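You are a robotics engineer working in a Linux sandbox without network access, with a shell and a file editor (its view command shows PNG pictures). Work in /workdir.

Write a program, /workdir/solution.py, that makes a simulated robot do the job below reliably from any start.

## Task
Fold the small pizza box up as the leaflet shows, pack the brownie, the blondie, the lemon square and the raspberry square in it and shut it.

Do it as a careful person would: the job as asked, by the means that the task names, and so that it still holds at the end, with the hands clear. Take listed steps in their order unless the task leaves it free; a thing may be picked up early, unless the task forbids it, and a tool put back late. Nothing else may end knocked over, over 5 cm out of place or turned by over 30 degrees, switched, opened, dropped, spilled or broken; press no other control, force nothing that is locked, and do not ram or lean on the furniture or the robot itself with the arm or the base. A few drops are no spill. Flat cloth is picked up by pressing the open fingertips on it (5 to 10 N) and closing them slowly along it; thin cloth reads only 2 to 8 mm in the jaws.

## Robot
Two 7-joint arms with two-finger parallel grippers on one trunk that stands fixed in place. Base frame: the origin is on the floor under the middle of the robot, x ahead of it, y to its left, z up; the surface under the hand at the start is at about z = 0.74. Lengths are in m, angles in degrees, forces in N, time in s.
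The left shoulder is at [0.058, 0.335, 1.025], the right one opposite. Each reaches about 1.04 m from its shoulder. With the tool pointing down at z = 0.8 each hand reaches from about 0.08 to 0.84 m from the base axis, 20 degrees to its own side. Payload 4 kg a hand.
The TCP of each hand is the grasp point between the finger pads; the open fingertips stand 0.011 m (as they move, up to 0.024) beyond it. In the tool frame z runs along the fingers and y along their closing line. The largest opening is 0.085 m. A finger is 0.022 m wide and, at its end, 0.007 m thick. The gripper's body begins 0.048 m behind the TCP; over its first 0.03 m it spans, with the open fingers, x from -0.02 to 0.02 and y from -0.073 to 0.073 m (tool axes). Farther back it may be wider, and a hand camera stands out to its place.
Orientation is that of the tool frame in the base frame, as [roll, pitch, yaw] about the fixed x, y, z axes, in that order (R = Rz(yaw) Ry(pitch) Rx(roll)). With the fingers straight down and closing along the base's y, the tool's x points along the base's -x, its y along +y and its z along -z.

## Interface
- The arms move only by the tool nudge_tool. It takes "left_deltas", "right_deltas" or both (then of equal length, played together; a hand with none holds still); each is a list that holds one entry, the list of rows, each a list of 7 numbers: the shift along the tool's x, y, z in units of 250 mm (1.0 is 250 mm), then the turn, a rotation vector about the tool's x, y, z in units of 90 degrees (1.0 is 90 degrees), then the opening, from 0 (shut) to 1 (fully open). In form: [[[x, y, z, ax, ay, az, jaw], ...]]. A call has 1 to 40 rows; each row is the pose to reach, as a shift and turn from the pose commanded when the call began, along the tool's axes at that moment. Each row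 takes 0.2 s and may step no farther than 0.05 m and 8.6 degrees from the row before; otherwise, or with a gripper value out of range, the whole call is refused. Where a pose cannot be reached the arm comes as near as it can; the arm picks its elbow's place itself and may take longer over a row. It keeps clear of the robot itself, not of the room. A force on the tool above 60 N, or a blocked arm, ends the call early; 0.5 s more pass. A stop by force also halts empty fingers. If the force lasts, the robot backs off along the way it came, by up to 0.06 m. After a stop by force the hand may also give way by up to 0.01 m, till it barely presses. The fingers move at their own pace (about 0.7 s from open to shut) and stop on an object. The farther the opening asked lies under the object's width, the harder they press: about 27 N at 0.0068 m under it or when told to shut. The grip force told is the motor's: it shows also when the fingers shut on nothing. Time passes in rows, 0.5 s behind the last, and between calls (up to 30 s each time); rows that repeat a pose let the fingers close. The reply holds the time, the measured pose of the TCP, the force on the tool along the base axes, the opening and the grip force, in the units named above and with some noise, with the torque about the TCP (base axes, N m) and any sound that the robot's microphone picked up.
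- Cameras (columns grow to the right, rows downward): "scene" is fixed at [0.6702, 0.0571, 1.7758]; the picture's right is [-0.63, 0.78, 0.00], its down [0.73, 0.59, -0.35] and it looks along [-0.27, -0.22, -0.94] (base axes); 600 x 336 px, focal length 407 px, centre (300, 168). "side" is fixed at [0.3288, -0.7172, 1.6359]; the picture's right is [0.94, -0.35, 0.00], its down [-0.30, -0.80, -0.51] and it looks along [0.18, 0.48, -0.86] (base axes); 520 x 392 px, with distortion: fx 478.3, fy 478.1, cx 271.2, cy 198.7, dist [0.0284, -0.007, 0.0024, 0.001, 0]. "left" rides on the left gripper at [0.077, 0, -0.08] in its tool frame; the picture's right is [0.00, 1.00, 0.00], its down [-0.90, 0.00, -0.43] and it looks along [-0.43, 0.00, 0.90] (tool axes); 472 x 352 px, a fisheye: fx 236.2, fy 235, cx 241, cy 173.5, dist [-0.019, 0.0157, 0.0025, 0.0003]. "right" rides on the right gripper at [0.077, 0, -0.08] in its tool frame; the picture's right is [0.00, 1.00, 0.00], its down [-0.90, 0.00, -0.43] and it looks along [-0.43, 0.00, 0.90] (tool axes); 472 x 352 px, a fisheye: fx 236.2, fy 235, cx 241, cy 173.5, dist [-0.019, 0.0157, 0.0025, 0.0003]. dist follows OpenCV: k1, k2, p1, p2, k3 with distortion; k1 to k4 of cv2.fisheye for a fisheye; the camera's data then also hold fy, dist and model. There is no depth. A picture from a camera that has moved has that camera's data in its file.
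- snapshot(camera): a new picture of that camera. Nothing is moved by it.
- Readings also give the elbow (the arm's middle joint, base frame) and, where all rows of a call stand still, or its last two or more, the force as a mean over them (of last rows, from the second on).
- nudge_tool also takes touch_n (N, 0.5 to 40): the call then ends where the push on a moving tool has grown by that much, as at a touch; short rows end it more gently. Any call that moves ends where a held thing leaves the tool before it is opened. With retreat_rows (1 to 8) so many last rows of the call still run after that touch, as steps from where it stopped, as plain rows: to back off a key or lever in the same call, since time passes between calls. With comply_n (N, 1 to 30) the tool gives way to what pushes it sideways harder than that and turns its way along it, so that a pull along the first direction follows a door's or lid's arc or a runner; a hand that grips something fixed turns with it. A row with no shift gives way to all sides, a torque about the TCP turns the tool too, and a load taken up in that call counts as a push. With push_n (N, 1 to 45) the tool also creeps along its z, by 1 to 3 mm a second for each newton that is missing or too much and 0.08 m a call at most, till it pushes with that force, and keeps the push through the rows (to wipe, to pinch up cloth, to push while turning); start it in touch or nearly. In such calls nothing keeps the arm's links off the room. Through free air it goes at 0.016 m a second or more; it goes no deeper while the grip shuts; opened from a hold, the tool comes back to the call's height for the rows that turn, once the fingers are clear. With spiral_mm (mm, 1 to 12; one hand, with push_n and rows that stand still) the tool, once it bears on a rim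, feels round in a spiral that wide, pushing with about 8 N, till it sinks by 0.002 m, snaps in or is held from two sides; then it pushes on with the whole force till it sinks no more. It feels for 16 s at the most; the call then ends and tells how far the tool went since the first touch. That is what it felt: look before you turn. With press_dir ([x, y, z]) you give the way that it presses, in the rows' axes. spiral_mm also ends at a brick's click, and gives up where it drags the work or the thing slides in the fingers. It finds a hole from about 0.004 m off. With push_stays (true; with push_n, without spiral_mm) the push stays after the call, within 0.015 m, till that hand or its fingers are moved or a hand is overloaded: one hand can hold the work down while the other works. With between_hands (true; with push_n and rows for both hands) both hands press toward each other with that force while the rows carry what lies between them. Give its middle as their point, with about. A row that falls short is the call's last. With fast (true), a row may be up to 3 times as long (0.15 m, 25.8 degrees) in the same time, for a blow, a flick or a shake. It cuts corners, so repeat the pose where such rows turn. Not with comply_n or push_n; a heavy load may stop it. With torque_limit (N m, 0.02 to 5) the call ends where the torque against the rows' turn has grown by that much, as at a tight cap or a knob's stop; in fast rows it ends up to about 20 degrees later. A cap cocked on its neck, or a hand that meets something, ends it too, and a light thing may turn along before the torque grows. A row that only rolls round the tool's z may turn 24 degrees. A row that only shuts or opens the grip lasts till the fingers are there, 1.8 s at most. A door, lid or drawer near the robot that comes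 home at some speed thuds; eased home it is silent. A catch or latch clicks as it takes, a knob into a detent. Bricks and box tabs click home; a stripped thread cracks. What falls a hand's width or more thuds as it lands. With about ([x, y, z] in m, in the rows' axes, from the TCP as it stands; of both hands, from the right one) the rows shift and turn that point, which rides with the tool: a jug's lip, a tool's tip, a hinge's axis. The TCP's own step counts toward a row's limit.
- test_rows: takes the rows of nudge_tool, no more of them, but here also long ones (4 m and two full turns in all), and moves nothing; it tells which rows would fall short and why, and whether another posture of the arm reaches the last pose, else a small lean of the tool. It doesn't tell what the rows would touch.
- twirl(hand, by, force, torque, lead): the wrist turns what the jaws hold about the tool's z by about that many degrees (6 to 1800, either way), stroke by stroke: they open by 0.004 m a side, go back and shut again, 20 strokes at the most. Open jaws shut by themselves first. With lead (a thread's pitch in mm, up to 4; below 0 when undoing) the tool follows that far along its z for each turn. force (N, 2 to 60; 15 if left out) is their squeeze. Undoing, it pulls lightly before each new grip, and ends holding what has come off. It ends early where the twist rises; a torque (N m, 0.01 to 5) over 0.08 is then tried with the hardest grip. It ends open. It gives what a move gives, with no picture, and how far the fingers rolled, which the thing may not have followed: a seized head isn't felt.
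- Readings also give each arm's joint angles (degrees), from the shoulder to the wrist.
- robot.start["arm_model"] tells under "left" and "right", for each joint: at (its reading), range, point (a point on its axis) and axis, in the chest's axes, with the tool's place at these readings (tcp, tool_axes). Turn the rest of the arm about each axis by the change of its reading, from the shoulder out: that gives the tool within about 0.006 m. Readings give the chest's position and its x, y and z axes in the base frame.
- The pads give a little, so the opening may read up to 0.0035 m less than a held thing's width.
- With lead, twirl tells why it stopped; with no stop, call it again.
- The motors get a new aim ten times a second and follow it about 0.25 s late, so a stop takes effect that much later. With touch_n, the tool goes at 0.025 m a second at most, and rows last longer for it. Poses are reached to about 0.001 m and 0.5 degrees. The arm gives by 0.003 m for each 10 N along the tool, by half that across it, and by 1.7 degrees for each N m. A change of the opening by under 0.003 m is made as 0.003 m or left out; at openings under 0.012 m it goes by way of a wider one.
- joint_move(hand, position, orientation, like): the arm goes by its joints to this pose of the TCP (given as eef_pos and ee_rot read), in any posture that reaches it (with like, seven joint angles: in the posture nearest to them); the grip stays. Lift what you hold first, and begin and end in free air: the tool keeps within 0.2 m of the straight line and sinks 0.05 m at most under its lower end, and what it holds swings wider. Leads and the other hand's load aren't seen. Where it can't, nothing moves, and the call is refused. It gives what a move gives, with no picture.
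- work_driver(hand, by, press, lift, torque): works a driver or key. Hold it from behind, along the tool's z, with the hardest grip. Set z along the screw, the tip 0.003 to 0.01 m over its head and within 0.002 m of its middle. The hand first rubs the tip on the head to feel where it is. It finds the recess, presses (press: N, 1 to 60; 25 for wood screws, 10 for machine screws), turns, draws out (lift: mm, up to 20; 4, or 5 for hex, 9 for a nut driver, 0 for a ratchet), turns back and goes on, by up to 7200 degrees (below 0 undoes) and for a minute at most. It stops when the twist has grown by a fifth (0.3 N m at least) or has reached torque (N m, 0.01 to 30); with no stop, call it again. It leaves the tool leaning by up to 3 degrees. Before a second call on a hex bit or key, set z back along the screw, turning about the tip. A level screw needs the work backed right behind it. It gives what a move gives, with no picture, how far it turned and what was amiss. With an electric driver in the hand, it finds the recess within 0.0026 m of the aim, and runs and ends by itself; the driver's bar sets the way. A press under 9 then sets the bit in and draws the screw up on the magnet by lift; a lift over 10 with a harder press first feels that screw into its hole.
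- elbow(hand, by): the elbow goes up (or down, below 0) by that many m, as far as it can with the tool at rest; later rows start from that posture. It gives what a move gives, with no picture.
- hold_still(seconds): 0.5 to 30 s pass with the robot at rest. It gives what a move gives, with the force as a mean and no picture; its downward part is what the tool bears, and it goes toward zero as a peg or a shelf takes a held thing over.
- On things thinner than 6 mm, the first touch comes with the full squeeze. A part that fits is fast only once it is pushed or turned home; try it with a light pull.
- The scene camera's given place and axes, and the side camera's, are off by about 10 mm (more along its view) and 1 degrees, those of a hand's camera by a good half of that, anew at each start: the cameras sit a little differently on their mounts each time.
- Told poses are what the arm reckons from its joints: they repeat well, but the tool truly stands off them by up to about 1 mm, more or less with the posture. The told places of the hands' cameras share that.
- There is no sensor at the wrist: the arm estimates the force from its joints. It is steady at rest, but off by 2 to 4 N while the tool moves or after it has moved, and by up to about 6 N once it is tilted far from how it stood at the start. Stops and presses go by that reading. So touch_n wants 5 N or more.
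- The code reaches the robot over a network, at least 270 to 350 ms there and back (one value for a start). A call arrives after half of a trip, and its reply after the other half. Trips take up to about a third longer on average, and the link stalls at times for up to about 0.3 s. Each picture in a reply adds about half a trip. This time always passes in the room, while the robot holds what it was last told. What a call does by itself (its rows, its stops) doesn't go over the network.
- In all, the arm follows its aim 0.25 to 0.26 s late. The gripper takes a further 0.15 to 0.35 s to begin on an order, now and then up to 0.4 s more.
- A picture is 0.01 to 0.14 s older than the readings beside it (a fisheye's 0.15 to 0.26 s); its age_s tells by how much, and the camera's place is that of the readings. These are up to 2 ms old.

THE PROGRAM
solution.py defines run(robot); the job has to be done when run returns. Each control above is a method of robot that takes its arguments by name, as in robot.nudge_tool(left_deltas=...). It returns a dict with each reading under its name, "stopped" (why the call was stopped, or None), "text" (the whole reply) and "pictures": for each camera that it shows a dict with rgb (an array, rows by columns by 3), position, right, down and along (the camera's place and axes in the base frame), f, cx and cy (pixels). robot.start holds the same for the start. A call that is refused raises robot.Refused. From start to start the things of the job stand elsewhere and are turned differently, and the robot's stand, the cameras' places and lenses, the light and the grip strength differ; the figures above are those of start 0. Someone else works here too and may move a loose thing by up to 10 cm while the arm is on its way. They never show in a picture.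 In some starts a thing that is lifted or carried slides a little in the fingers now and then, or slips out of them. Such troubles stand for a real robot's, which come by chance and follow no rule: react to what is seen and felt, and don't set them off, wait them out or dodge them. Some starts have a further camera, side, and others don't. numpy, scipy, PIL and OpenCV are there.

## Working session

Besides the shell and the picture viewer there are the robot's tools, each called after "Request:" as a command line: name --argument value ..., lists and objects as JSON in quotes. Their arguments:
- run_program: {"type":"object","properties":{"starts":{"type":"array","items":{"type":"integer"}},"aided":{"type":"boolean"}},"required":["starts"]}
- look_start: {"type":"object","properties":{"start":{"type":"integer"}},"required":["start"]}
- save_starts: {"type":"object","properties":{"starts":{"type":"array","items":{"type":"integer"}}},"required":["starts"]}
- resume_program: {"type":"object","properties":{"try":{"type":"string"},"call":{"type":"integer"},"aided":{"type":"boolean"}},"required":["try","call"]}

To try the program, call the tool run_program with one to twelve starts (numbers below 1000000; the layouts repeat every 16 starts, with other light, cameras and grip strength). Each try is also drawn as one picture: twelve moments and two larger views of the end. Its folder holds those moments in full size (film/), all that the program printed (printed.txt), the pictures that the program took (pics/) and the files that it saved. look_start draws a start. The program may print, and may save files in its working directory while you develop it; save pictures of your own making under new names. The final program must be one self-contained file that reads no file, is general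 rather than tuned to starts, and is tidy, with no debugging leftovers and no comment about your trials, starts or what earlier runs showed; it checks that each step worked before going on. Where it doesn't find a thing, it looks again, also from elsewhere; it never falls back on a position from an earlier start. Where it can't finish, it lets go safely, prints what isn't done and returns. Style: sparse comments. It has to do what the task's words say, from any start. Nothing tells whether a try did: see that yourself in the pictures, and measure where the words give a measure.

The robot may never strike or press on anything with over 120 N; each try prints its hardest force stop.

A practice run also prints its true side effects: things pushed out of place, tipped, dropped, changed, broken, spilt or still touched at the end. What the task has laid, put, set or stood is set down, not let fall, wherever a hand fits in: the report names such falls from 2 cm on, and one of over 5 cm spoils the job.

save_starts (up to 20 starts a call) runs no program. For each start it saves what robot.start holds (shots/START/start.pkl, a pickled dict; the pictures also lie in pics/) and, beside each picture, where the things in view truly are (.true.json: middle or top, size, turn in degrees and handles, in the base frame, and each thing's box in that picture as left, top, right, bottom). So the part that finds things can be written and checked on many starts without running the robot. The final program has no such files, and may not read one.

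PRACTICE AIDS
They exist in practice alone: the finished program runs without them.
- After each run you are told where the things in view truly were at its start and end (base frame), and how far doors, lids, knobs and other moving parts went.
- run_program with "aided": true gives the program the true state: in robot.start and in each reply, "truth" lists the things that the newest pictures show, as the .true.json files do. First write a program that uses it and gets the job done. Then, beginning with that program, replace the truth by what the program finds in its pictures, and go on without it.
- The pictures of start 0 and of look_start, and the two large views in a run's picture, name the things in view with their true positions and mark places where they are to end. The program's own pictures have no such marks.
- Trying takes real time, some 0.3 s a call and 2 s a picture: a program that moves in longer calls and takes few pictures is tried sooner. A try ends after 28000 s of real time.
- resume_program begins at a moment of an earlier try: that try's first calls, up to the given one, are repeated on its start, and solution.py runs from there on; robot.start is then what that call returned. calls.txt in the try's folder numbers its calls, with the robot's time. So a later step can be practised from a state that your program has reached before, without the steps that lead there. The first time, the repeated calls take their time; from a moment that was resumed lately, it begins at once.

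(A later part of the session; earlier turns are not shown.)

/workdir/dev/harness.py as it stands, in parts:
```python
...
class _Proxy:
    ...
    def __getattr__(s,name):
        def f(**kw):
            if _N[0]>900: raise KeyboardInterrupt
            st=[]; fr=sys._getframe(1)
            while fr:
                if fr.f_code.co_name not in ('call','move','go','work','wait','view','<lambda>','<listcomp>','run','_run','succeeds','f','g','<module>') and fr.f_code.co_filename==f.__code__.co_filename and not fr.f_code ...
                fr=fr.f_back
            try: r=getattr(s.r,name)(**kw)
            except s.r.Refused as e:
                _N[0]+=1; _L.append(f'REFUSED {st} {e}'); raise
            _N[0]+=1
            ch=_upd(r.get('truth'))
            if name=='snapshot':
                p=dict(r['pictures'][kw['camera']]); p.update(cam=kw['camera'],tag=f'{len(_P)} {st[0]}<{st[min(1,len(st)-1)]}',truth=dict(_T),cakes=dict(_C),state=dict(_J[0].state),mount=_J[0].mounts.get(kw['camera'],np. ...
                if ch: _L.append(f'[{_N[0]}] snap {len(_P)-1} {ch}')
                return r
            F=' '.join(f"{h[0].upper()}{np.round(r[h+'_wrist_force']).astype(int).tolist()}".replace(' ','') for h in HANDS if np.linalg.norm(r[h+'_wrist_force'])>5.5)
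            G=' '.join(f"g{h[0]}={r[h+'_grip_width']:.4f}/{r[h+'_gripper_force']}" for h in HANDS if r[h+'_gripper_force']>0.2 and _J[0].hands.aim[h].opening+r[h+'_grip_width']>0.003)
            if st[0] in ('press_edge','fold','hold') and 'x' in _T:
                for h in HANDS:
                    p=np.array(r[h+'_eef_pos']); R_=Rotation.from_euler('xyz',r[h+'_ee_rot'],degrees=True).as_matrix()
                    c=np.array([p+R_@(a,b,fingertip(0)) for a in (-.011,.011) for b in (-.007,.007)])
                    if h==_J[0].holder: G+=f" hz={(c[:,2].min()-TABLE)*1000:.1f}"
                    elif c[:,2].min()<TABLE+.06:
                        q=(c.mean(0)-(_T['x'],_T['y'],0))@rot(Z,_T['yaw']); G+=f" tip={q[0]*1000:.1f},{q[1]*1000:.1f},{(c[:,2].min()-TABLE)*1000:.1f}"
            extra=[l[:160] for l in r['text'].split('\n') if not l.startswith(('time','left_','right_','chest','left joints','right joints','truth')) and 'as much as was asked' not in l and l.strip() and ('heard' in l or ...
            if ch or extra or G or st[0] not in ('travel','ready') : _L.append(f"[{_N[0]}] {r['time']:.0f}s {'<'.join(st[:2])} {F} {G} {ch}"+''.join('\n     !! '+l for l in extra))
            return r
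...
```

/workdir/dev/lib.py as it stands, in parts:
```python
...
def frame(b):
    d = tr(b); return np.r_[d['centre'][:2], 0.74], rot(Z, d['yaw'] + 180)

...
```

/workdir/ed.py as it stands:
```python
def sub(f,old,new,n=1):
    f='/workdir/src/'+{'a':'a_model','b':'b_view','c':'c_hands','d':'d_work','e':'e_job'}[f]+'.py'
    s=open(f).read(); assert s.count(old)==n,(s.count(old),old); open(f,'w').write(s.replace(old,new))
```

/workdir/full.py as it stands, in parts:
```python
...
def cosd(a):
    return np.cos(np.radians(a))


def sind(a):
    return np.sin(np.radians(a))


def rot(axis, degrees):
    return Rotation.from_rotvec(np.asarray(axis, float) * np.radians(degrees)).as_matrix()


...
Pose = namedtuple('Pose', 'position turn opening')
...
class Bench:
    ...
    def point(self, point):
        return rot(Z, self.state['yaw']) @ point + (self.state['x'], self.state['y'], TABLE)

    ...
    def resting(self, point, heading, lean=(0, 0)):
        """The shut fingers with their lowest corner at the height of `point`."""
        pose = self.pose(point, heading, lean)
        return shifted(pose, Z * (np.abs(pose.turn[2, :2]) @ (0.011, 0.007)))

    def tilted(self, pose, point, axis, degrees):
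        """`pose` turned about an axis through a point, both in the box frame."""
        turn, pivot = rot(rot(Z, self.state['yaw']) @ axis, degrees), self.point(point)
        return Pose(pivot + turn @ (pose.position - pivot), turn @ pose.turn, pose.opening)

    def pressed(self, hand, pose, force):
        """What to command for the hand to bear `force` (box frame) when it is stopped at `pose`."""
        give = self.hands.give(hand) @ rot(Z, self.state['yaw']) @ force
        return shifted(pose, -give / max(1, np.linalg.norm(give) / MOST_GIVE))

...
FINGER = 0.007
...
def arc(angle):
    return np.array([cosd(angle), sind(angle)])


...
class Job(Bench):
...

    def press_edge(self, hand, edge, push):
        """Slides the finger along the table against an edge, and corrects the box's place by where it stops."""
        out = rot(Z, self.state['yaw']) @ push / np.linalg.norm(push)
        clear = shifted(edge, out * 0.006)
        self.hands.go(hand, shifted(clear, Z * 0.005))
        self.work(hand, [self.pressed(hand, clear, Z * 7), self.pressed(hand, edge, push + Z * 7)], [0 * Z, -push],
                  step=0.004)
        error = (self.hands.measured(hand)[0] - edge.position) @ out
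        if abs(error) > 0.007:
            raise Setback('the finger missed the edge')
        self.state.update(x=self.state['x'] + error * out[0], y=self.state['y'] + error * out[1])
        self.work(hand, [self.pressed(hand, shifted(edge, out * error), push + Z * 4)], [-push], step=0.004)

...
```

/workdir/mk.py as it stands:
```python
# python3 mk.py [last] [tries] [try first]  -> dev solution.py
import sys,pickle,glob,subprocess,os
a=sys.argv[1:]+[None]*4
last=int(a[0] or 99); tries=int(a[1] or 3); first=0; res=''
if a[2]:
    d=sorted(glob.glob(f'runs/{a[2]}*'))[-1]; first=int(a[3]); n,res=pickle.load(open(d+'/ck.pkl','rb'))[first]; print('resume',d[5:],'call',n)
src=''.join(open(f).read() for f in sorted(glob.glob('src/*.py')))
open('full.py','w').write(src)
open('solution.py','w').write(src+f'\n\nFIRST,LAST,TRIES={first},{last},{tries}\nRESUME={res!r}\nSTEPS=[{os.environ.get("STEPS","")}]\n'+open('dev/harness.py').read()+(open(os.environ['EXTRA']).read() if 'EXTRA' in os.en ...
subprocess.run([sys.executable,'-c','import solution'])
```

Request:
run_program --starts '[1,3,15]' --aided true

```text
start 1: the program ran to its end; ended at 192 s after 81 calls; force stops 0; side effects: bake box lid is still touched; bake box right dust is still touched; picture: runs/054_start1/film.png
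truly, at the start (base frame, m): small pizza box middle [0.498, -0.172, 0.741], turned -157.0 degrees; brownie middle [0.535, 0.147, 0.762], turned 1.0 degrees; small pizza box inside top [0.499, -0.174, 0.743], turned -157.0 degrees; blondie middle [0.621, 0.144, 0.762], turned -6.0 degrees; lemon square middle [0.538, 0.247, 0.762], turned -4.0 degrees; raspberry square middle [0.624, 0.244, 0.762], turned 3.0 degrees; small pizza box back wall middle [0.544, -0.281, 0.741], turned to -0.0 degrees (shut 90.0, open 0.0); small pizza box left side middle [0.602, -0.129, 0.741], turned to 0.0 degrees (shut 90.0, open 0.0); small pizza box right side middle [0.395, -0.216, 0.741], turned to 0.0 degrees (shut 90.0, open 0.0); small pizza box front wall middle [0.453, -0.064, 0.741], turned to -0.0 degrees (shut 90.0, open 0.0); small pizza box left back ear middle [0.647, -0.237, 0.741], turned to 0.0 degrees (shut 90.0, open 0.0); small pizza box right back ear middle [0.44, -0.323, 0.741], turned to 0.0 degrees (shut 90.0, open 0.0); small pizza box wall top middle [0.442, -0.038, 0.741], turned to -0.0 degrees (shut 90.0, open 0.0); small pizza box left front ear middle [0.556, -0.021, 0.741], turned to -0.0 degrees (shut 90.0, open 0.0); cooling board middle [0.579, 0.195, 0.745], turned -2.0 degrees; small pizza box right front ear middle [0.35, -0.107, 0.741], turned to -0.0 degrees (shut 90.0, open 0.0)
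truly, at the end (base frame, m): small pizza box middle [0.497, -0.14, 0.742], turned -177.0 degrees; brownie middle [0.535, 0.147, 0.762], turned 1.0 degrees; small pizza box inside top [0.497, -0.142, 0.743], turned -177.0 degrees; blondie middle [0.621, 0.144, 0.762], turned -6.0 degrees; lemon square middle [0.538, 0.247, 0.762], turned -4.0 degrees; raspberry square middle [0.624, 0.244, 0.762], turned 3.0 degrees; small pizza box lid middle [0.51, -0.369, 0.741], turned to 0.0 degrees (shut 90.0, open 0.0); small pizza box right lid wing middle [0.409, -0.378, 0.741], turned to -0.0 degrees (shut 90.0, open 0.0); small pizza box back wall middle [0.504, -0.257, 0.741], turned to -0.0 degrees (shut 90.0, open 0.0); small pizza box left lid wing middle [0.612, -0.366, 0.742], turned to 0.6 degrees (shut 90.0, open 0.0); small pizza box right back ear middle [0.392, -0.263, 0.742], turned to 0.0 degrees (shut 90.0, open 0.0); small pizza box lid flap middle [0.516, -0.476, 0.742], turned to 0.0 degrees (shut 90.0, open 0.0); small pizza box left back ear middle [0.615, -0.25, 0.742], turned to 0.0 degrees (shut 90.0, open 0.0); small pizza box right side middle [0.385, -0.147, 0.742], turned to 0.0 degrees (shut 90.0, open 0.0); small pizza box left side middle [0.609, -0.133, 0.742], turned to 0.0 degrees (shut 90.0, open 0.0); small pizza box front wall middle [0.49, -0.023, 0.742], turned to 0.0 degrees (shut 90.0, open 0.0)
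truly, parts that move: small pizza box back wall turns from 90 (shut) to 0 (open) degrees: -0 at the start, -0.1 to -0 on the way, -0 at the end; small pizza box left side turns from 90 (shut) to 0 (open) degrees: 0 at the start, 0 to 0 on the way, 0 at the end; small pizza box right side turns from 90 (shut) to 0 (open) degrees: 0 at the start, 0 to 0 on the way, 0 at the end; small pizza box front wall turns from 90 (shut) to 0 (open) degrees: -0 at the start, -0 to -0 on the way, 0 at the end; small pizza box left back ear turns from 90 (shut) to 0 (open) degrees: 0 at the start, 0 to 0 on the way, 0 at the end; small pizza box right back ear turns from 90 (shut) to 0 (open) degrees: 0 at the start, 0 to 0 on the way, 0 at the end; small pizza box wall top turns from 90 (shut) to 0 (open) degrees: -0 at the start, -0 to -0 on the way, -0 at the end; small pizza box left front ear turns from 90 (shut) to 0 (open) degrees: -0 at the start, -0 to -0 on the way, 0 at the end

start 3: the program ran to its end; ended at 154 s after 67 calls; force stops 0; side effects: bake box lid is still touched; bake box right dust is still touched; picture: runs/054_start3/film.png
truly, at the start (base frame, m): small pizza box middle [0.418, -0.218, 0.741], turned -167.0 degrees; brownie middle [0.426, 0.249, 0.762], turned -105.0 degrees; small pizza box inside top [0.418, -0.22, 0.743], turned -167.0 degrees; blondie middle [0.4, 0.167, 0.762], turned -112.0 degrees; lemon square middle [0.521, 0.219, 0.762], turned -110.0 degrees; raspberry square middle [0.495, 0.137, 0.762], turned -103.0 degrees; small pizza box left side middle [0.527, -0.193, 0.741], turned to 0.0 degrees (shut 90.0, open 0.0); small pizza box left front ear middle [0.501, -0.078, 0.741], turned to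 -0.0 degrees (shut 90.0, open 0.0); small pizza box front wall middle [0.392, -0.104, 0.741], turned to -0.0 degrees (shut 90.0, open 0.0); small pizza box wall top middle [0.385, -0.075, 0.741], turned to -0.0 degrees (shut 90.0, open 0.0); small pizza box left back ear middle [0.553, -0.307, 0.741], turned to 0.0 degrees (shut 90.0, open 0.0); cooling board middle [0.46, 0.193, 0.745], turned -108.0 degrees; small pizza box inner wall middle [0.379, -0.048, 0.741], turned to 0.0 degrees (shut 90.0, open 0.0); small pizza box back wall middle [0.444, -0.332, 0.741], turned to -0.0 degrees (shut 90.0, open 0.0); small pizza box right side middle [0.309, -0.243, 0.741], turned to 0.0 degrees (shut 90.0, open 0.0); pizza box leaflet middle [0.796, -0.282, 0.873], turned -103.0 degrees
truly, at the end (base frame, m): small pizza box middle [0.45, -0.155, 0.742], turned -179.0 degrees; brownie middle [0.426, 0.249, 0.762], turned -105.0 degrees; small pizza box inside top [0.45, -0.157, 0.743], turned -179.0 degrees; blondie middle [0.4, 0.167, 0.762], turned -112.0 degrees; lemon square middle [0.521, 0.219, 0.762], turned -110.0 degrees; raspberry square middle [0.495, 0.137, 0.762], turned -103.0 degrees; small pizza box lid middle [0.454, -0.385, 0.741], turned to 0.0 degrees (shut 90.0, open 0.0); small pizza box right lid wing middle [0.352, -0.39, 0.741], turned to 0.0 degrees (shut 90.0, open 0.0); small pizza box back wall middle [0.452, -0.273, 0.741], turned to -0.0 degrees (shut 90.0, open 0.0); small pizza box left lid wing middle [0.556, -0.386, 0.742], turned to 0.5 degrees (shut 90.0, open 0.0); small pizza box right back ear middle [0.34, -0.274, 0.742], turned to 0.0 degrees (shut 90.0, open 0.0); small pizza box lid flap middle [0.455, -0.492, 0.742],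 turned to 0.0 degrees (shut 90.0, open 0.0); small pizza box left back ear middle [0.564, -0.27, 0.742], turned to 0.0 degrees (shut 90.0, open 0.0); small pizza box right side middle [0.337, -0.157, 0.742], turned to 0.0 degrees (shut 90.0, open 0.0); small pizza box left side middle [0.562, -0.153, 0.742], turned to 0.0 degrees (shut 90.0, open 0.0); small pizza box front wall middle [0.448, -0.038, 0.742], turned to 0.0 degrees (shut 90.0, open 0.0)
truly, parts that move: small pizza box left side turns from 90 (shut) to 0 (open) degrees: 0 at the start, 0 to 0 on the way, 0 at the end; small pizza box left front ear turns from 90 (shut) to 0 (open) degrees: -0 at the start, -0 to -0 on the way, 0 at the end; small pizza box front wall turns from 90 (shut) to 0 (open) degrees: -0 at the start, -0 to -0 on the way, 0 at the end; small pizza box wall top turns from 90 (shut) to 0 (open) degrees: -0 at the start, -0 to -0 on the way, 0 at the end; small pizza box left back ear turns from 90 (shut) to 0 (open) degrees: 0 at the start, 0 to 0 on the way, 0 at the end; small pizza box inner wall turns from 90 (shut) to 0 (open) degrees: 0 at the start, 0 to 0 on the way, 0 at the end; small pizza box back wall turns from 90 (shut) to 0 (open) degrees: -0 at the start, -0.1 to -0 on the way, -0 at the end; small pizza box right side turns from 90 (shut) to 0 (open) degrees: 0 at the start, 0 to 0 on the way, 0 at the end

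start 15: the program ran to its end; ended at 180 s after 81 calls; force stops 0; side effects: bake box lid is still touched; bake box right dust is still touched; picture: runs/054_start15/film.png
truly, at the start (base frame, m): small pizza box middle [0.385, -0.078, 0.741], turned -149.0 degrees; brownie middle [0.371, 0.358, 0.762], turned -105.0 degrees; small pizza box inside top [0.386, -0.08, 0.743], turned -149.0 degrees; blondie middle [0.345, 0.276, 0.762], turned -112.0 degrees; lemon square middle [0.466, 0.327, 0.762], turned -110.0 degrees; raspberry square middle [0.44, 0.245, 0.762], turned -103.0 degrees; small pizza box left back ear middle [0.541, -0.12, 0.741], turned to 0.0 degrees (shut 90.0, open 0.0); small pizza box left side middle [0.481, -0.02, 0.741], turned to 0.0 degrees (shut 90.0, open 0.0); small pizza box back wall middle [0.446, -0.179, 0.741], turned to -0.0 degrees (shut 90.0, open 0.0); small pizza box left lid wing middle [0.593, -0.224, 0.741], turned to 0.0 degrees (shut 90.0, open 0.0); pizza box leaflet middle [0.757, 0.016, 0.873], turned -91.0 degrees; small pizza box lid middle [0.504, -0.274, 0.741], turned to 0.0 degrees (shut 90.0, open 0.0); cooling board middle [0.405, 0.301, 0.745], turned -108.0 degrees; small pizza box left front ear middle [0.419, 0.08, 0.741], turned to -0.0 degrees (shut 90.0, open 0.0); small pizza box front wall middle [0.324, 0.022, 0.741], turned to -0.0 degrees (shut 90.0, open 0.0); small pizza box right back ear middle [0.35, -0.236, 0.741], turned to 0.0 degrees (shut 90.0, open 0.0)
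truly, at the end (base frame, m): small pizza box middle [0.453, -0.17, 0.742], turned -177.0 degrees; brownie middle [0.371, 0.358, 0.762], turned -105.0 degrees; small pizza box inside top [0.453, -0.171, 0.743], turned -177.0 degrees; blondie middle [0.345, 0.276, 0.762], turned -112.0 degrees; lemon square middle [0.466, 0.327, 0.762], turned -110.0 degrees; raspberry square middle [0.44, 0.245, 0.762], turned -103.0 degrees; small pizza box lid middle [0.465, -0.398, 0.741], turned to 0.0 degrees (shut 90.0, open 0.0); small pizza box right lid wing middle [0.364, -0.407, 0.741], turned to 0.0 degrees (shut 90.0, open 0.0); small pizza box back wall middle [0.459, -0.287, 0.741], turned to -0.0 degrees (shut 90.0, open 0.0); small pizza box left lid wing middle [0.567, -0.397, 0.742], turned to 0.3 degrees (shut 90.0, open 0.0); small pizza box right back ear middle [0.348, -0.292, 0.742], turned to 0.0 degrees (shut 90.0, open 0.0); small pizza box lid flap middle [0.471, -0.506, 0.741], turned to 0.0 degrees (shut 90.0, open 0.0); small pizza box left back ear middle [0.571, -0.28, 0.742], turned to 0.0 degrees (shut 90.0, open 0.0); small pizza box right side middle [0.341, -0.175, 0.742], turned to 0.0 degrees (shut 90.0, open 0.0); small pizza box left side middle [0.565, -0.164, 0.742], turned to 0.0 degrees (shut 90.0, open 0.0); small pizza box front wall middle [0.447, -0.052, 0.742], turned to 0.0 degrees (shut 90.0, open 0.0)
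truly, parts that move: small pizza box left back ear turns from 90 (shut) to 0 (open) degrees: 0 at the start, 0 to 0 on the way, 0 at the end; small pizza box left side turns from 90 (shut) to 0 (open) degrees: 0 at the start, 0 to 0 on the way, 0 at the end; small pizza box back wall turns from 90 (shut) to 0 (open) degrees: -0 at the start, -0.1 to -0 on the way, -0 at the end; small pizza box left lid wing turns from 90 (shut) to 0 (open) degrees: 0 at the start, 0 to 8.3 on the way, 0.3 at the end; small pizza box lid turns from 90 (shut) to 0 (open) degrees: 0 at the start, 0 to 0.1 on the way, 0 at the end; small pizza box left front ear turns from 90 (shut) to 0 (open) degrees: -0 at the start, -0 to -0 on the way, 0 at the end; small pizza box front wall turns from 90 (shut) to 0 (open) degrees: -0 at the start, -0 to -0 on the way, 0 at the end; small pizza box right back ear turns from 90 (shut) to 0 (open) degrees: 0 at the start, 0 to 0 on the way, 0 at the end
```

```bash
cd /workdir; for d in runs/054*; do echo "# $d"; awk '/^--- /{p=1} p' $d/log.txt | sed 's/  */ /g; s/press_edge<_trial/pe/; s/press_edge//; s/gr=0.0000.[0-9.]*//' | grep -v travel | cut -c1-170 | awk '/^---/{n=0} {n++; if(n!=2 && n!=3) print}'; done
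```

```text
# runs/054_start1
--- s=1 lean=(0, -21) ramp=13 grip=24 down=0
[49] 137s  L[-11,0,29] R[18,1,8] hz=1.7 tip=129.6,-225.4,-0.3 
[50] 138s fold L[-11,0,29] R[19,1,0] hz=1.7 tip=128.0,-225.5,2.5 fw=7
 nw=6.7 j=[-22.3, 67.2, -25.0, 53.7, 4.5, 76.4, -81.9] hold=29 x=0.495
[51] 141s fold L[-1,3,29] hz=1.6 tip=136.0,-224.7,10.6 fw=0
--- s=1 lean=(0, 0) ramp=13 grip=20 down=0
[55] 148s  L[-9,0,30] R[16,3,8] hz=1.7 tip=129.9,-225.8,-0.0 
[56] 150s fold L[-9,1,30] R[18,2,-1] hz=1.7 tip=128.0,-225.9,2.4 fw=7
 nw=7.0 j=[-8.4, 62.6, -15.0, 57.8, 14.7, 72.9, -92.5] hold=29 x=0.495
[57] 151s fold L[-2,3,29] hz=1.6 tip=134.8,-225.3,11.7 fw=1
--- s=-1 lean=(0, -21) ramp=13 grip=24 down=0
[62] 162s  L[7,3,25] R[-21,-4,5] hz=1.6 tip=-128.5,-227.4,-0.2 
[63] 163s fold L[8,2,24] R[-16,-3,-1] hz=1.4 tip=-126.4,-227.4,4.3 nw=9
 nw=9.0 j=[-58.5, 43.5, -35.9, 130.7, -1.2, 14.4, -53.3] hold=30 x=0.496
[64] 164s fold L[0,2,27] hz=1.4 tip=-135.7,-225.9,12.1 nw=0
--- s=-1 lean=(0, -21) ramp=0 grip=24 down=0
[68] 171s  L[8,2,24] R[-21,-2,6] hz=1.4 tip=-127.7,-227.1,-0.4 
[69] 173s fold L[9,2,24] R[-18,-3,1] hz=1.6 tip=-126.9,-227.4,6.8 x=0.497 nw=10
 nw=10.0 j=[-44.4, 42.1, -26.2, 119.3, -1.7, 32.9, -63.0] hold=31 x=0.497
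[70] 174s fold L[0,2,26] hz=1.6 tip=-133.8,-226.8,12.8 nw=0
--- s=-1 lean=(0, 0) ramp=0 grip=20 down=0
[74] 181s  L[9,0,23] R[-18,-2,7] hz=1.6 tip=-128.2,-225.7,-0.4 
[75] 183s fold L[9,1,24] R[-15,0,1] hz=1.6 tip=-127.5,-226.0,5.0 nw=8
 nw=7.6 j=[-14.2, 34.2, -9.5, 126.9, 15.8, 22.1, -95.4] hold=30 x=0.497
[76] 184s fold L[0,3,27] hz=1.6 tip=-133.1,-225.8,11.5 nw=0
--- s=-1 lean=(0, -21) ramp=0 grip=24 down=10
[80] 191s  L[9,3,23] R[-21,-1,7] hz=1.6 tip=-127.5,-225.7,-0.3 
Traceback (most recent call last):
 File "solution.py", line 1320, in run
 _run(_Proxy(robot))
 ~~~~^^^^^^^^^^^^^^^
 File "solution.py", line 1209, in run
 while steps and succeeds(job, *steps[0]):
 ~~~~~~~~^^^^^^^^^^^^^^^^
 File "solution.py", line 1199, in succeeds
 step(attempt)
 ~~~~^^^^^^^^^
 File "solution.py", line 1350, in _exp
 try: _trial(self,*v)
 ~~~~~~^^^^^^^^^
 File "solution.py", line 1339, in _trial
 if down: self.work('right',[self.pressed('right', at(length,0), out*grip+Z*down)],[-out*grip],step=.004)
 ~~~~~~~~~^^^^^^^^^^^^^^^^^^^^^^^^^^^^^^^^^^^^^^^^^^^^^^^^^^^^^^^^^^^^^^^^^^^^^^^^^^^^^^^^^^^^^^
 File "solution.py", line 764, in work
 self.hands.move(**{hand: path, self.holder: [self.bracing(push) for push in pushes]}, **options)
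 ~~~~~~~~~~~~~~~^^^^^^^^^^^^^^^^^^^^^^^^^^^^^^^^^^^^^^^^^^^^^^^^^^^^^^^^^^^^^^^^^^^^^^^^^^^^^^^^^
 File "solution.py", line 464, in move
 reply = self.call('nudge_tool', **options,
 File "solution.py", line 401, in call
 reply = getattr(self.robot, name)(**arguments)
 File "solution.py", line 1259, in f
 if st[0] in ('','fold','hold') and 'x' in _T:
 ~~^^^
IndexError: list index out of range

END yaw=3 tilt=0 nbe=0 ns=0 bw=-0 nw=-0 nfe=0 lid=0 fw=0 wt=-0 fbe=0 iw=-0 fs=0 ffe=0 flap=0 fw=1 last=-1 t=191 cpu=2
# runs/054_start15
--- s=1 lean=(0, -21) ramp=13 grip=24 down=0
[49] 125s  L[-7,4,32] R[20,0,6] hz=3.6 tip=129.4,-227.5,0.2 
[50] 126s fold L[-8,4,32] R[22,0,0] hz=3.5 tip=128.1,-227.4,2.3 fw=6
 nw=6.1 j=[-27.4, 63.2, -24.9, 64.0, 5.3, 71.8, -79.0] hold=31 x=0.451
[51] 129s fold L[1,5,32] hz=3.5 tip=136.9,-228.2,12.2 fw=0
--- s=1 lean=(0, 0) ramp=13 grip=20 down=0
[55] 136s  L[-9,5,32] R[18,1,4] hz=3.6 tip=129.8,-226.4,0.2 
[56] 138s fold L[-8,6,32] R[20,0,0] hz=3.5 tip=128.1,-226.1,3.9 fw=8
 nw=8.3 j=[-13.1, 56.8, -15.5, 71.5, 15.8, 64.7, -91.9] hold=31 x=0.451
[57] 139s fold L[2,5,33] hz=3.5 tip=134.9,-226.6,12.6 fw=0
--- s=-1 lean=(0, -21) ramp=13 grip=24 down=0
[62] 150s  L[10,6,28] R[-18,-4,4] hz=3.5 tip=-129.1,-229.6,-0.2 
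[63] 152s fold L[11,5,28] R[-16,-5,0] hz=3.6 tip=-127.5,-229.4,4.9 x=0.453 nw=10
 nw=10.2 j=[-68.5, 42.7, -35.9, 134.1, 0.1, 15.3, -45.6] hold=32 x=0.453
[64] 153s fold L[3,3,31] hz=3.6 tip=-137.2,-228.1,12.1 nw=0
--- s=-1 lean=(0, -21) ramp=0 grip=24 down=0
[68] 160s  L[12,4,27] R[-18,-2,7] hz=3.6 tip=-128.2,-228.8,-0.1 
[69] 161s fold L[11,4,26] R[-18,-4,0] hz=3.6 tip=-127.0,-228.8,6.6 nw=9
 nw=9.3 j=[-52.6, 40.9, -26.0, 123.6, -0.1, 32.2, -57.0] hold=32 x=0.453
[70] 162s fold L[4,4,31] hz=3.3 tip=-134.2,-227.3,11.9 nw=0
--- s=-1 lean=(0, 0) ramp=0 grip=20 down=0
[74] 169s  L[11,4,28] R[-16,-3,7] hz=3.4 tip=-128.3,-227.9,-0.1 
[75] 170s fold L[11,5,28] R[-16,-3,0] hz=3.4 tip=-127.5,-227.9,5.4 nw=8
 nw=7.8 j=[-21.4, 32.1, -8.8, 133.7, 17.7, 17.2, -90.1] hold=32 x=0.453
[76] 172s fold L[4,4,31] hz=3.3 tip=-133.5,-227.2,11.2 nw=0
--- s=-1 lean=(0, -21) ramp=0 grip=24 down=10
[80] 178s  L[13,4,26] R[-19,-1,4] hz=3.3 tip=-127.9,-227.7,-0.0 
Traceback (most recent call last):
 File "solution.py", line 1320, in run
 _run(_Proxy(robot))
 ~~~~^^^^^^^^^^^^^^^
 File "solution.py", line 1209, in run
 while steps and succeeds(job, *steps[0]):
 ~~~~~~~~^^^^^^^^^^^^^^^^
 File "solution.py", line 1199, in succeeds
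 step(attempt)
 ~~~~^^^^^^^^^
 File "solution.py", line 1350, in _exp
 try: _trial(self,*v)
 ~~~~~~^^^^^^^^^
 File "solution.py", line 1339, in _trial
 if down: self.work('right',[self.pressed('right', at(length,0), out*grip+Z*down)],[-out*grip],step=.004)
 ~~~~~~~~~^^^^^^^^^^^^^^^^^^^^^^^^^^^^^^^^^^^^^^^^^^^^^^^^^^^^^^^^^^^^^^^^^^^^^^^^^^^^^^^^^^^^^^
 File "solution.py", line 764, in work
 self.hands.move(**{hand: path, self.holder: [self.bracing(push) for push in pushes]}, **options)
 ~~~~~~~~~~~~~~~^^^^^^^^^^^^^^^^^^^^^^^^^^^^^^^^^^^^^^^^^^^^^^^^^^^^^^^^^^^^^^^^^^^^^^^^^^^^^^^^^
 File "solution.py", line 464, in move
 reply = self.call('nudge_tool', **options,
 File "solution.py", line 401, in call
 reply = getattr(self.robot, name)(**arguments)
 File "solution.py", line 1259, in f
 if st[0] in ('','fold','hold') and 'x' in _T:
 ~~^^^
IndexError: list index out of range

END yaw=3 tilt=0 nw=0 nbe=0 lid=0 bw=-0 ns=0 flap=0 fw=0 ffe=0 fbe=0 fs=0 nfe=0 fw=0 wt=-0 iw=-0 last=-1 t=178 cpu=2
# runs/054_start3
--- s=1 lean=(0, -21) ramp=13 grip=24 down=0
[35] 100s  L[-9,-1,30] R[18,0,5] hz=2.4 tip=128.8,-225.3,-0.6 
[36] 102s fold L[-10,0,30] R[20,-1,0] hz=2.4 tip=127.3,-225.7,2.4 fw=7
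 nw=6.9 j=[-19.8, 58.1, -7.6, 70.5, -11.4, 67.8, -70.5] hold=30 x=0.447
[37] 104s fold L[-1,1,32] hz=2.3 tip=134.4,-226.6,12.4 fw=0
--- s=1 lean=(0, 0) ramp=13 grip=20 down=0
[41] 110s  L[-10,1,32] R[16,-2,4] hz=2.3 tip=129.1,-226.5,-0.6 
[42] 112s fold L[-9,1,32] R[16,0,-1] hz=2.3 tip=127.5,-226.7,2.4 fw=7
 nw=7.2 j=[-4.3, 54.4, 1.1, 74.9, 0.3, 61.9, -84.1] hold=30 x=0.447
[43] 113s fold L[0,1,31] hz=2.3 tip=135.1,-226.8,11.5 fw=0
--- s=-1 lean=(0, -21) ramp=13 grip=24 down=0
[48] 125s  L[8,3,26] R[-21,-4,4] hz=2.1 tip=-129.3,-227.6,-0.3 
[49] 126s fold L[10,0,25] R[-17,-3,-1] hz=2.3 tip=-127.9,-227.7,4.2 x=0.449 nw=9
 nw=9.2 j=[-62.5, 39.9, -28.8, 139.0, -29.4, 11.5, -19.0] hold=31 x=0.449
[50] 127s fold L[2,0,30] hz=2.3 tip=-137.7,-226.1,11.2 nw=0
--- s=-1 lean=(0, -21) ramp=0 grip=24 down=0
[54] 134s  L[9,2,25] R[-20,-3,2] hz=2.3 tip=-129.0,-227.4,-0.2 
[55] 135s fold L[9,2,24] R[-20,-3,-2] hz=2.3 tip=-128.1,-227.6,7.4 nw=11
 nw=10.8 j=[-40.5, 36.7, -10.2, 128.8, -22.7, 30.0, -36.5] hold=31 x=0.450
[56] 136s fold L[1,0,29] hz=2.4 tip=-135.4,-226.3,12.3 nw=0
--- s=-1 lean=(0, 0) ramp=0 grip=20 down=0
[60] 143s  L[9,0,24] R[-18,-1,5] hz=2.3 tip=-129.8,-226.1,-0.7 
[61] 144s fold L[9,0,24] R[-16,0,-2] hz=2.3 tip=-129.2,-226.2,6.5 nw=10
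 nw=9.6 j=[-8.0, 30.6, 4.4, 136.9, -7.5, 14.8, -69.9] hold=31 x=0.450
[62] 146s fold L[2,0,28] hz=2.4 tip=-135.0,-225.1,12.7 nw=0
--- s=-1 lean=(0, -21) ramp=0 grip=24 down=10
[66] 152s  L[11,-1,24] R[-21,-2,2] hz=2.3 tip=-129.3,-226.3,-0.3 
Traceback (most recent call last):
 File "solution.py", line 1320, in run
 _run(_Proxy(robot))
 ~~~~^^^^^^^^^^^^^^^
 File "solution.py", line 1209, in run
 while steps and succeeds(job, *steps[0]):
 ~~~~~~~~^^^^^^^^^^^^^^^^
 File "solution.py", line 1199, in succeeds
 step(attempt)
 ~~~~^^^^^^^^^
 File "solution.py", line 1350, in _exp
 try: _trial(self,*v)
 ~~~~~~^^^^^^^^^
 File "solution.py", line 1339, in _trial
 if down: self.work('right',[self.pressed('right', at(length,0), out*grip+Z*down)],[-out*grip],step=.004)
 ~~~~~~~~~^^^^^^^^^^^^^^^^^^^^^^^^^^^^^^^^^^^^^^^^^^^^^^^^^^^^^^^^^^^^^^^^^^^^^^^^^^^^^^^^^^^^^^
 File "solution.py", line 764, in work
 self.hands.move(**{hand: path, self.holder: [self.bracing(push) for push in pushes]}, **options)
 ~~~~~~~~~~~~~~~^^^^^^^^^^^^^^^^^^^^^^^^^^^^^^^^^^^^^^^^^^^^^^^^^^^^^^^^^^^^^^^^^^^^^^^^^^^^^^^^^
 File "solution.py", line 464, in move
 reply = self.call('nudge_tool', **options,
 File "solution.py", line 401, in call
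 reply = getattr(self.robot, name)(**arguments)
 File "solution.py", line 1259, in f
 if st[0] in ('','fold','hold') and 'x' in _T:
 ~~^^^
IndexError: list index out of range

END yaw=1 tilt=0 bw=-0 ns=0 nbe=0 fs=0 fbe=0 lid=0 fw=0 nw=0 nfe=0 wt=0 ffe=0 iw=0 fw=0 flap=0 last=-1 t=152 cpu=1
```

```bash
cd /workdir; python3 - <<'E'
from ed import sub
sub('e','''crease to set.

        The finger meets the edge upright, with its whole width, and leans away from the other hand only later.
        """
        hands, out = self.hands, np.r_[out, 0.0]

        def at(r, z, leaning=0):
            return self.resting(np.r_[crease, z] + out * (r + FINGER), heading, np.multiply(lean, leaning))
''','''crease to set."""
        hands, out = self.hands, np.r_[out, 0.0]

        def at(r, z):
            return self.resting(np.r_[crease, z] + out * (r + FINGER), heading, lean)
''')
sub('e',"""            force = grip * share * (out * cosd(angle) + Z * sind(angle)) if flat else 0 * Z
            r, z = arc(angle) * (length - 0.009 * (1 - share * flat))
            ramp = np.interp(angle, (0, 12, 50, 90), (0, 13, 13, 0))
            pose = at(r, z, np.interp(angle, (45, 90), (0, 1)))
            pose = self.tilted(pose, np.r_[crease, z] + out * r, np.cross(Z, out), ramp)
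            return self.pressed(hand, pose, force), -force
""","""            force = grip * share * (out * (1 + sind(angle) / 4) + Z * sind(angle) / 3)
            return self.pressed(hand, at(*arc(angle) * (length - 0.009 * (1 - share))), force), -force
""")
sub('e',"share = np.interp(angle, (32, 80), (1, 0))","share = np.interp(angle, (32, 80), (1, 0)) * flat")
sub('e',"[at(length * 0.45, 0.07, 1)], step=0.015)","[at(length * 0.45, 0.07)], step=0.015)")
sub('e',"168, 20 + 2 * attempt)","168, 21 + 2 * attempt)")
sub('d','''    def tilted(self, pose, point, axis, degrees):
        """`pose` turned about an axis through a point, both in the box frame."""
        turn, pivot = rot(rot(Z, self.state['yaw']) @ axis, degrees), self.point(point)
        return Pose(pivot + turn @ (pose.position - pivot), turn @ pose.turn, pose.opening)

''','')
E
sed -i "s/            if st\[0\] in ('press_edge'/            if st[0:1] and st[0] in ('press_edge'/; s/            try: r=getattr(s.r,name)/            st=st or ['x']\n            try: r=getattr(s.r,name)/" dev/harness.py
python3 dev/dry.py .45 -.17 .45 -.17 0 g | grep -i "wing\|total"; STEPS=0,1,2,3,9,10,11 python3 mk.py 17 4
```

```text
total 730.6000000000162 216
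far wing gap fold<wing 0.0 
far wing gap fold<wing 0.0 
near wing gap fold<wing 0.0 
near wing gap fold<wing 0.0 
```

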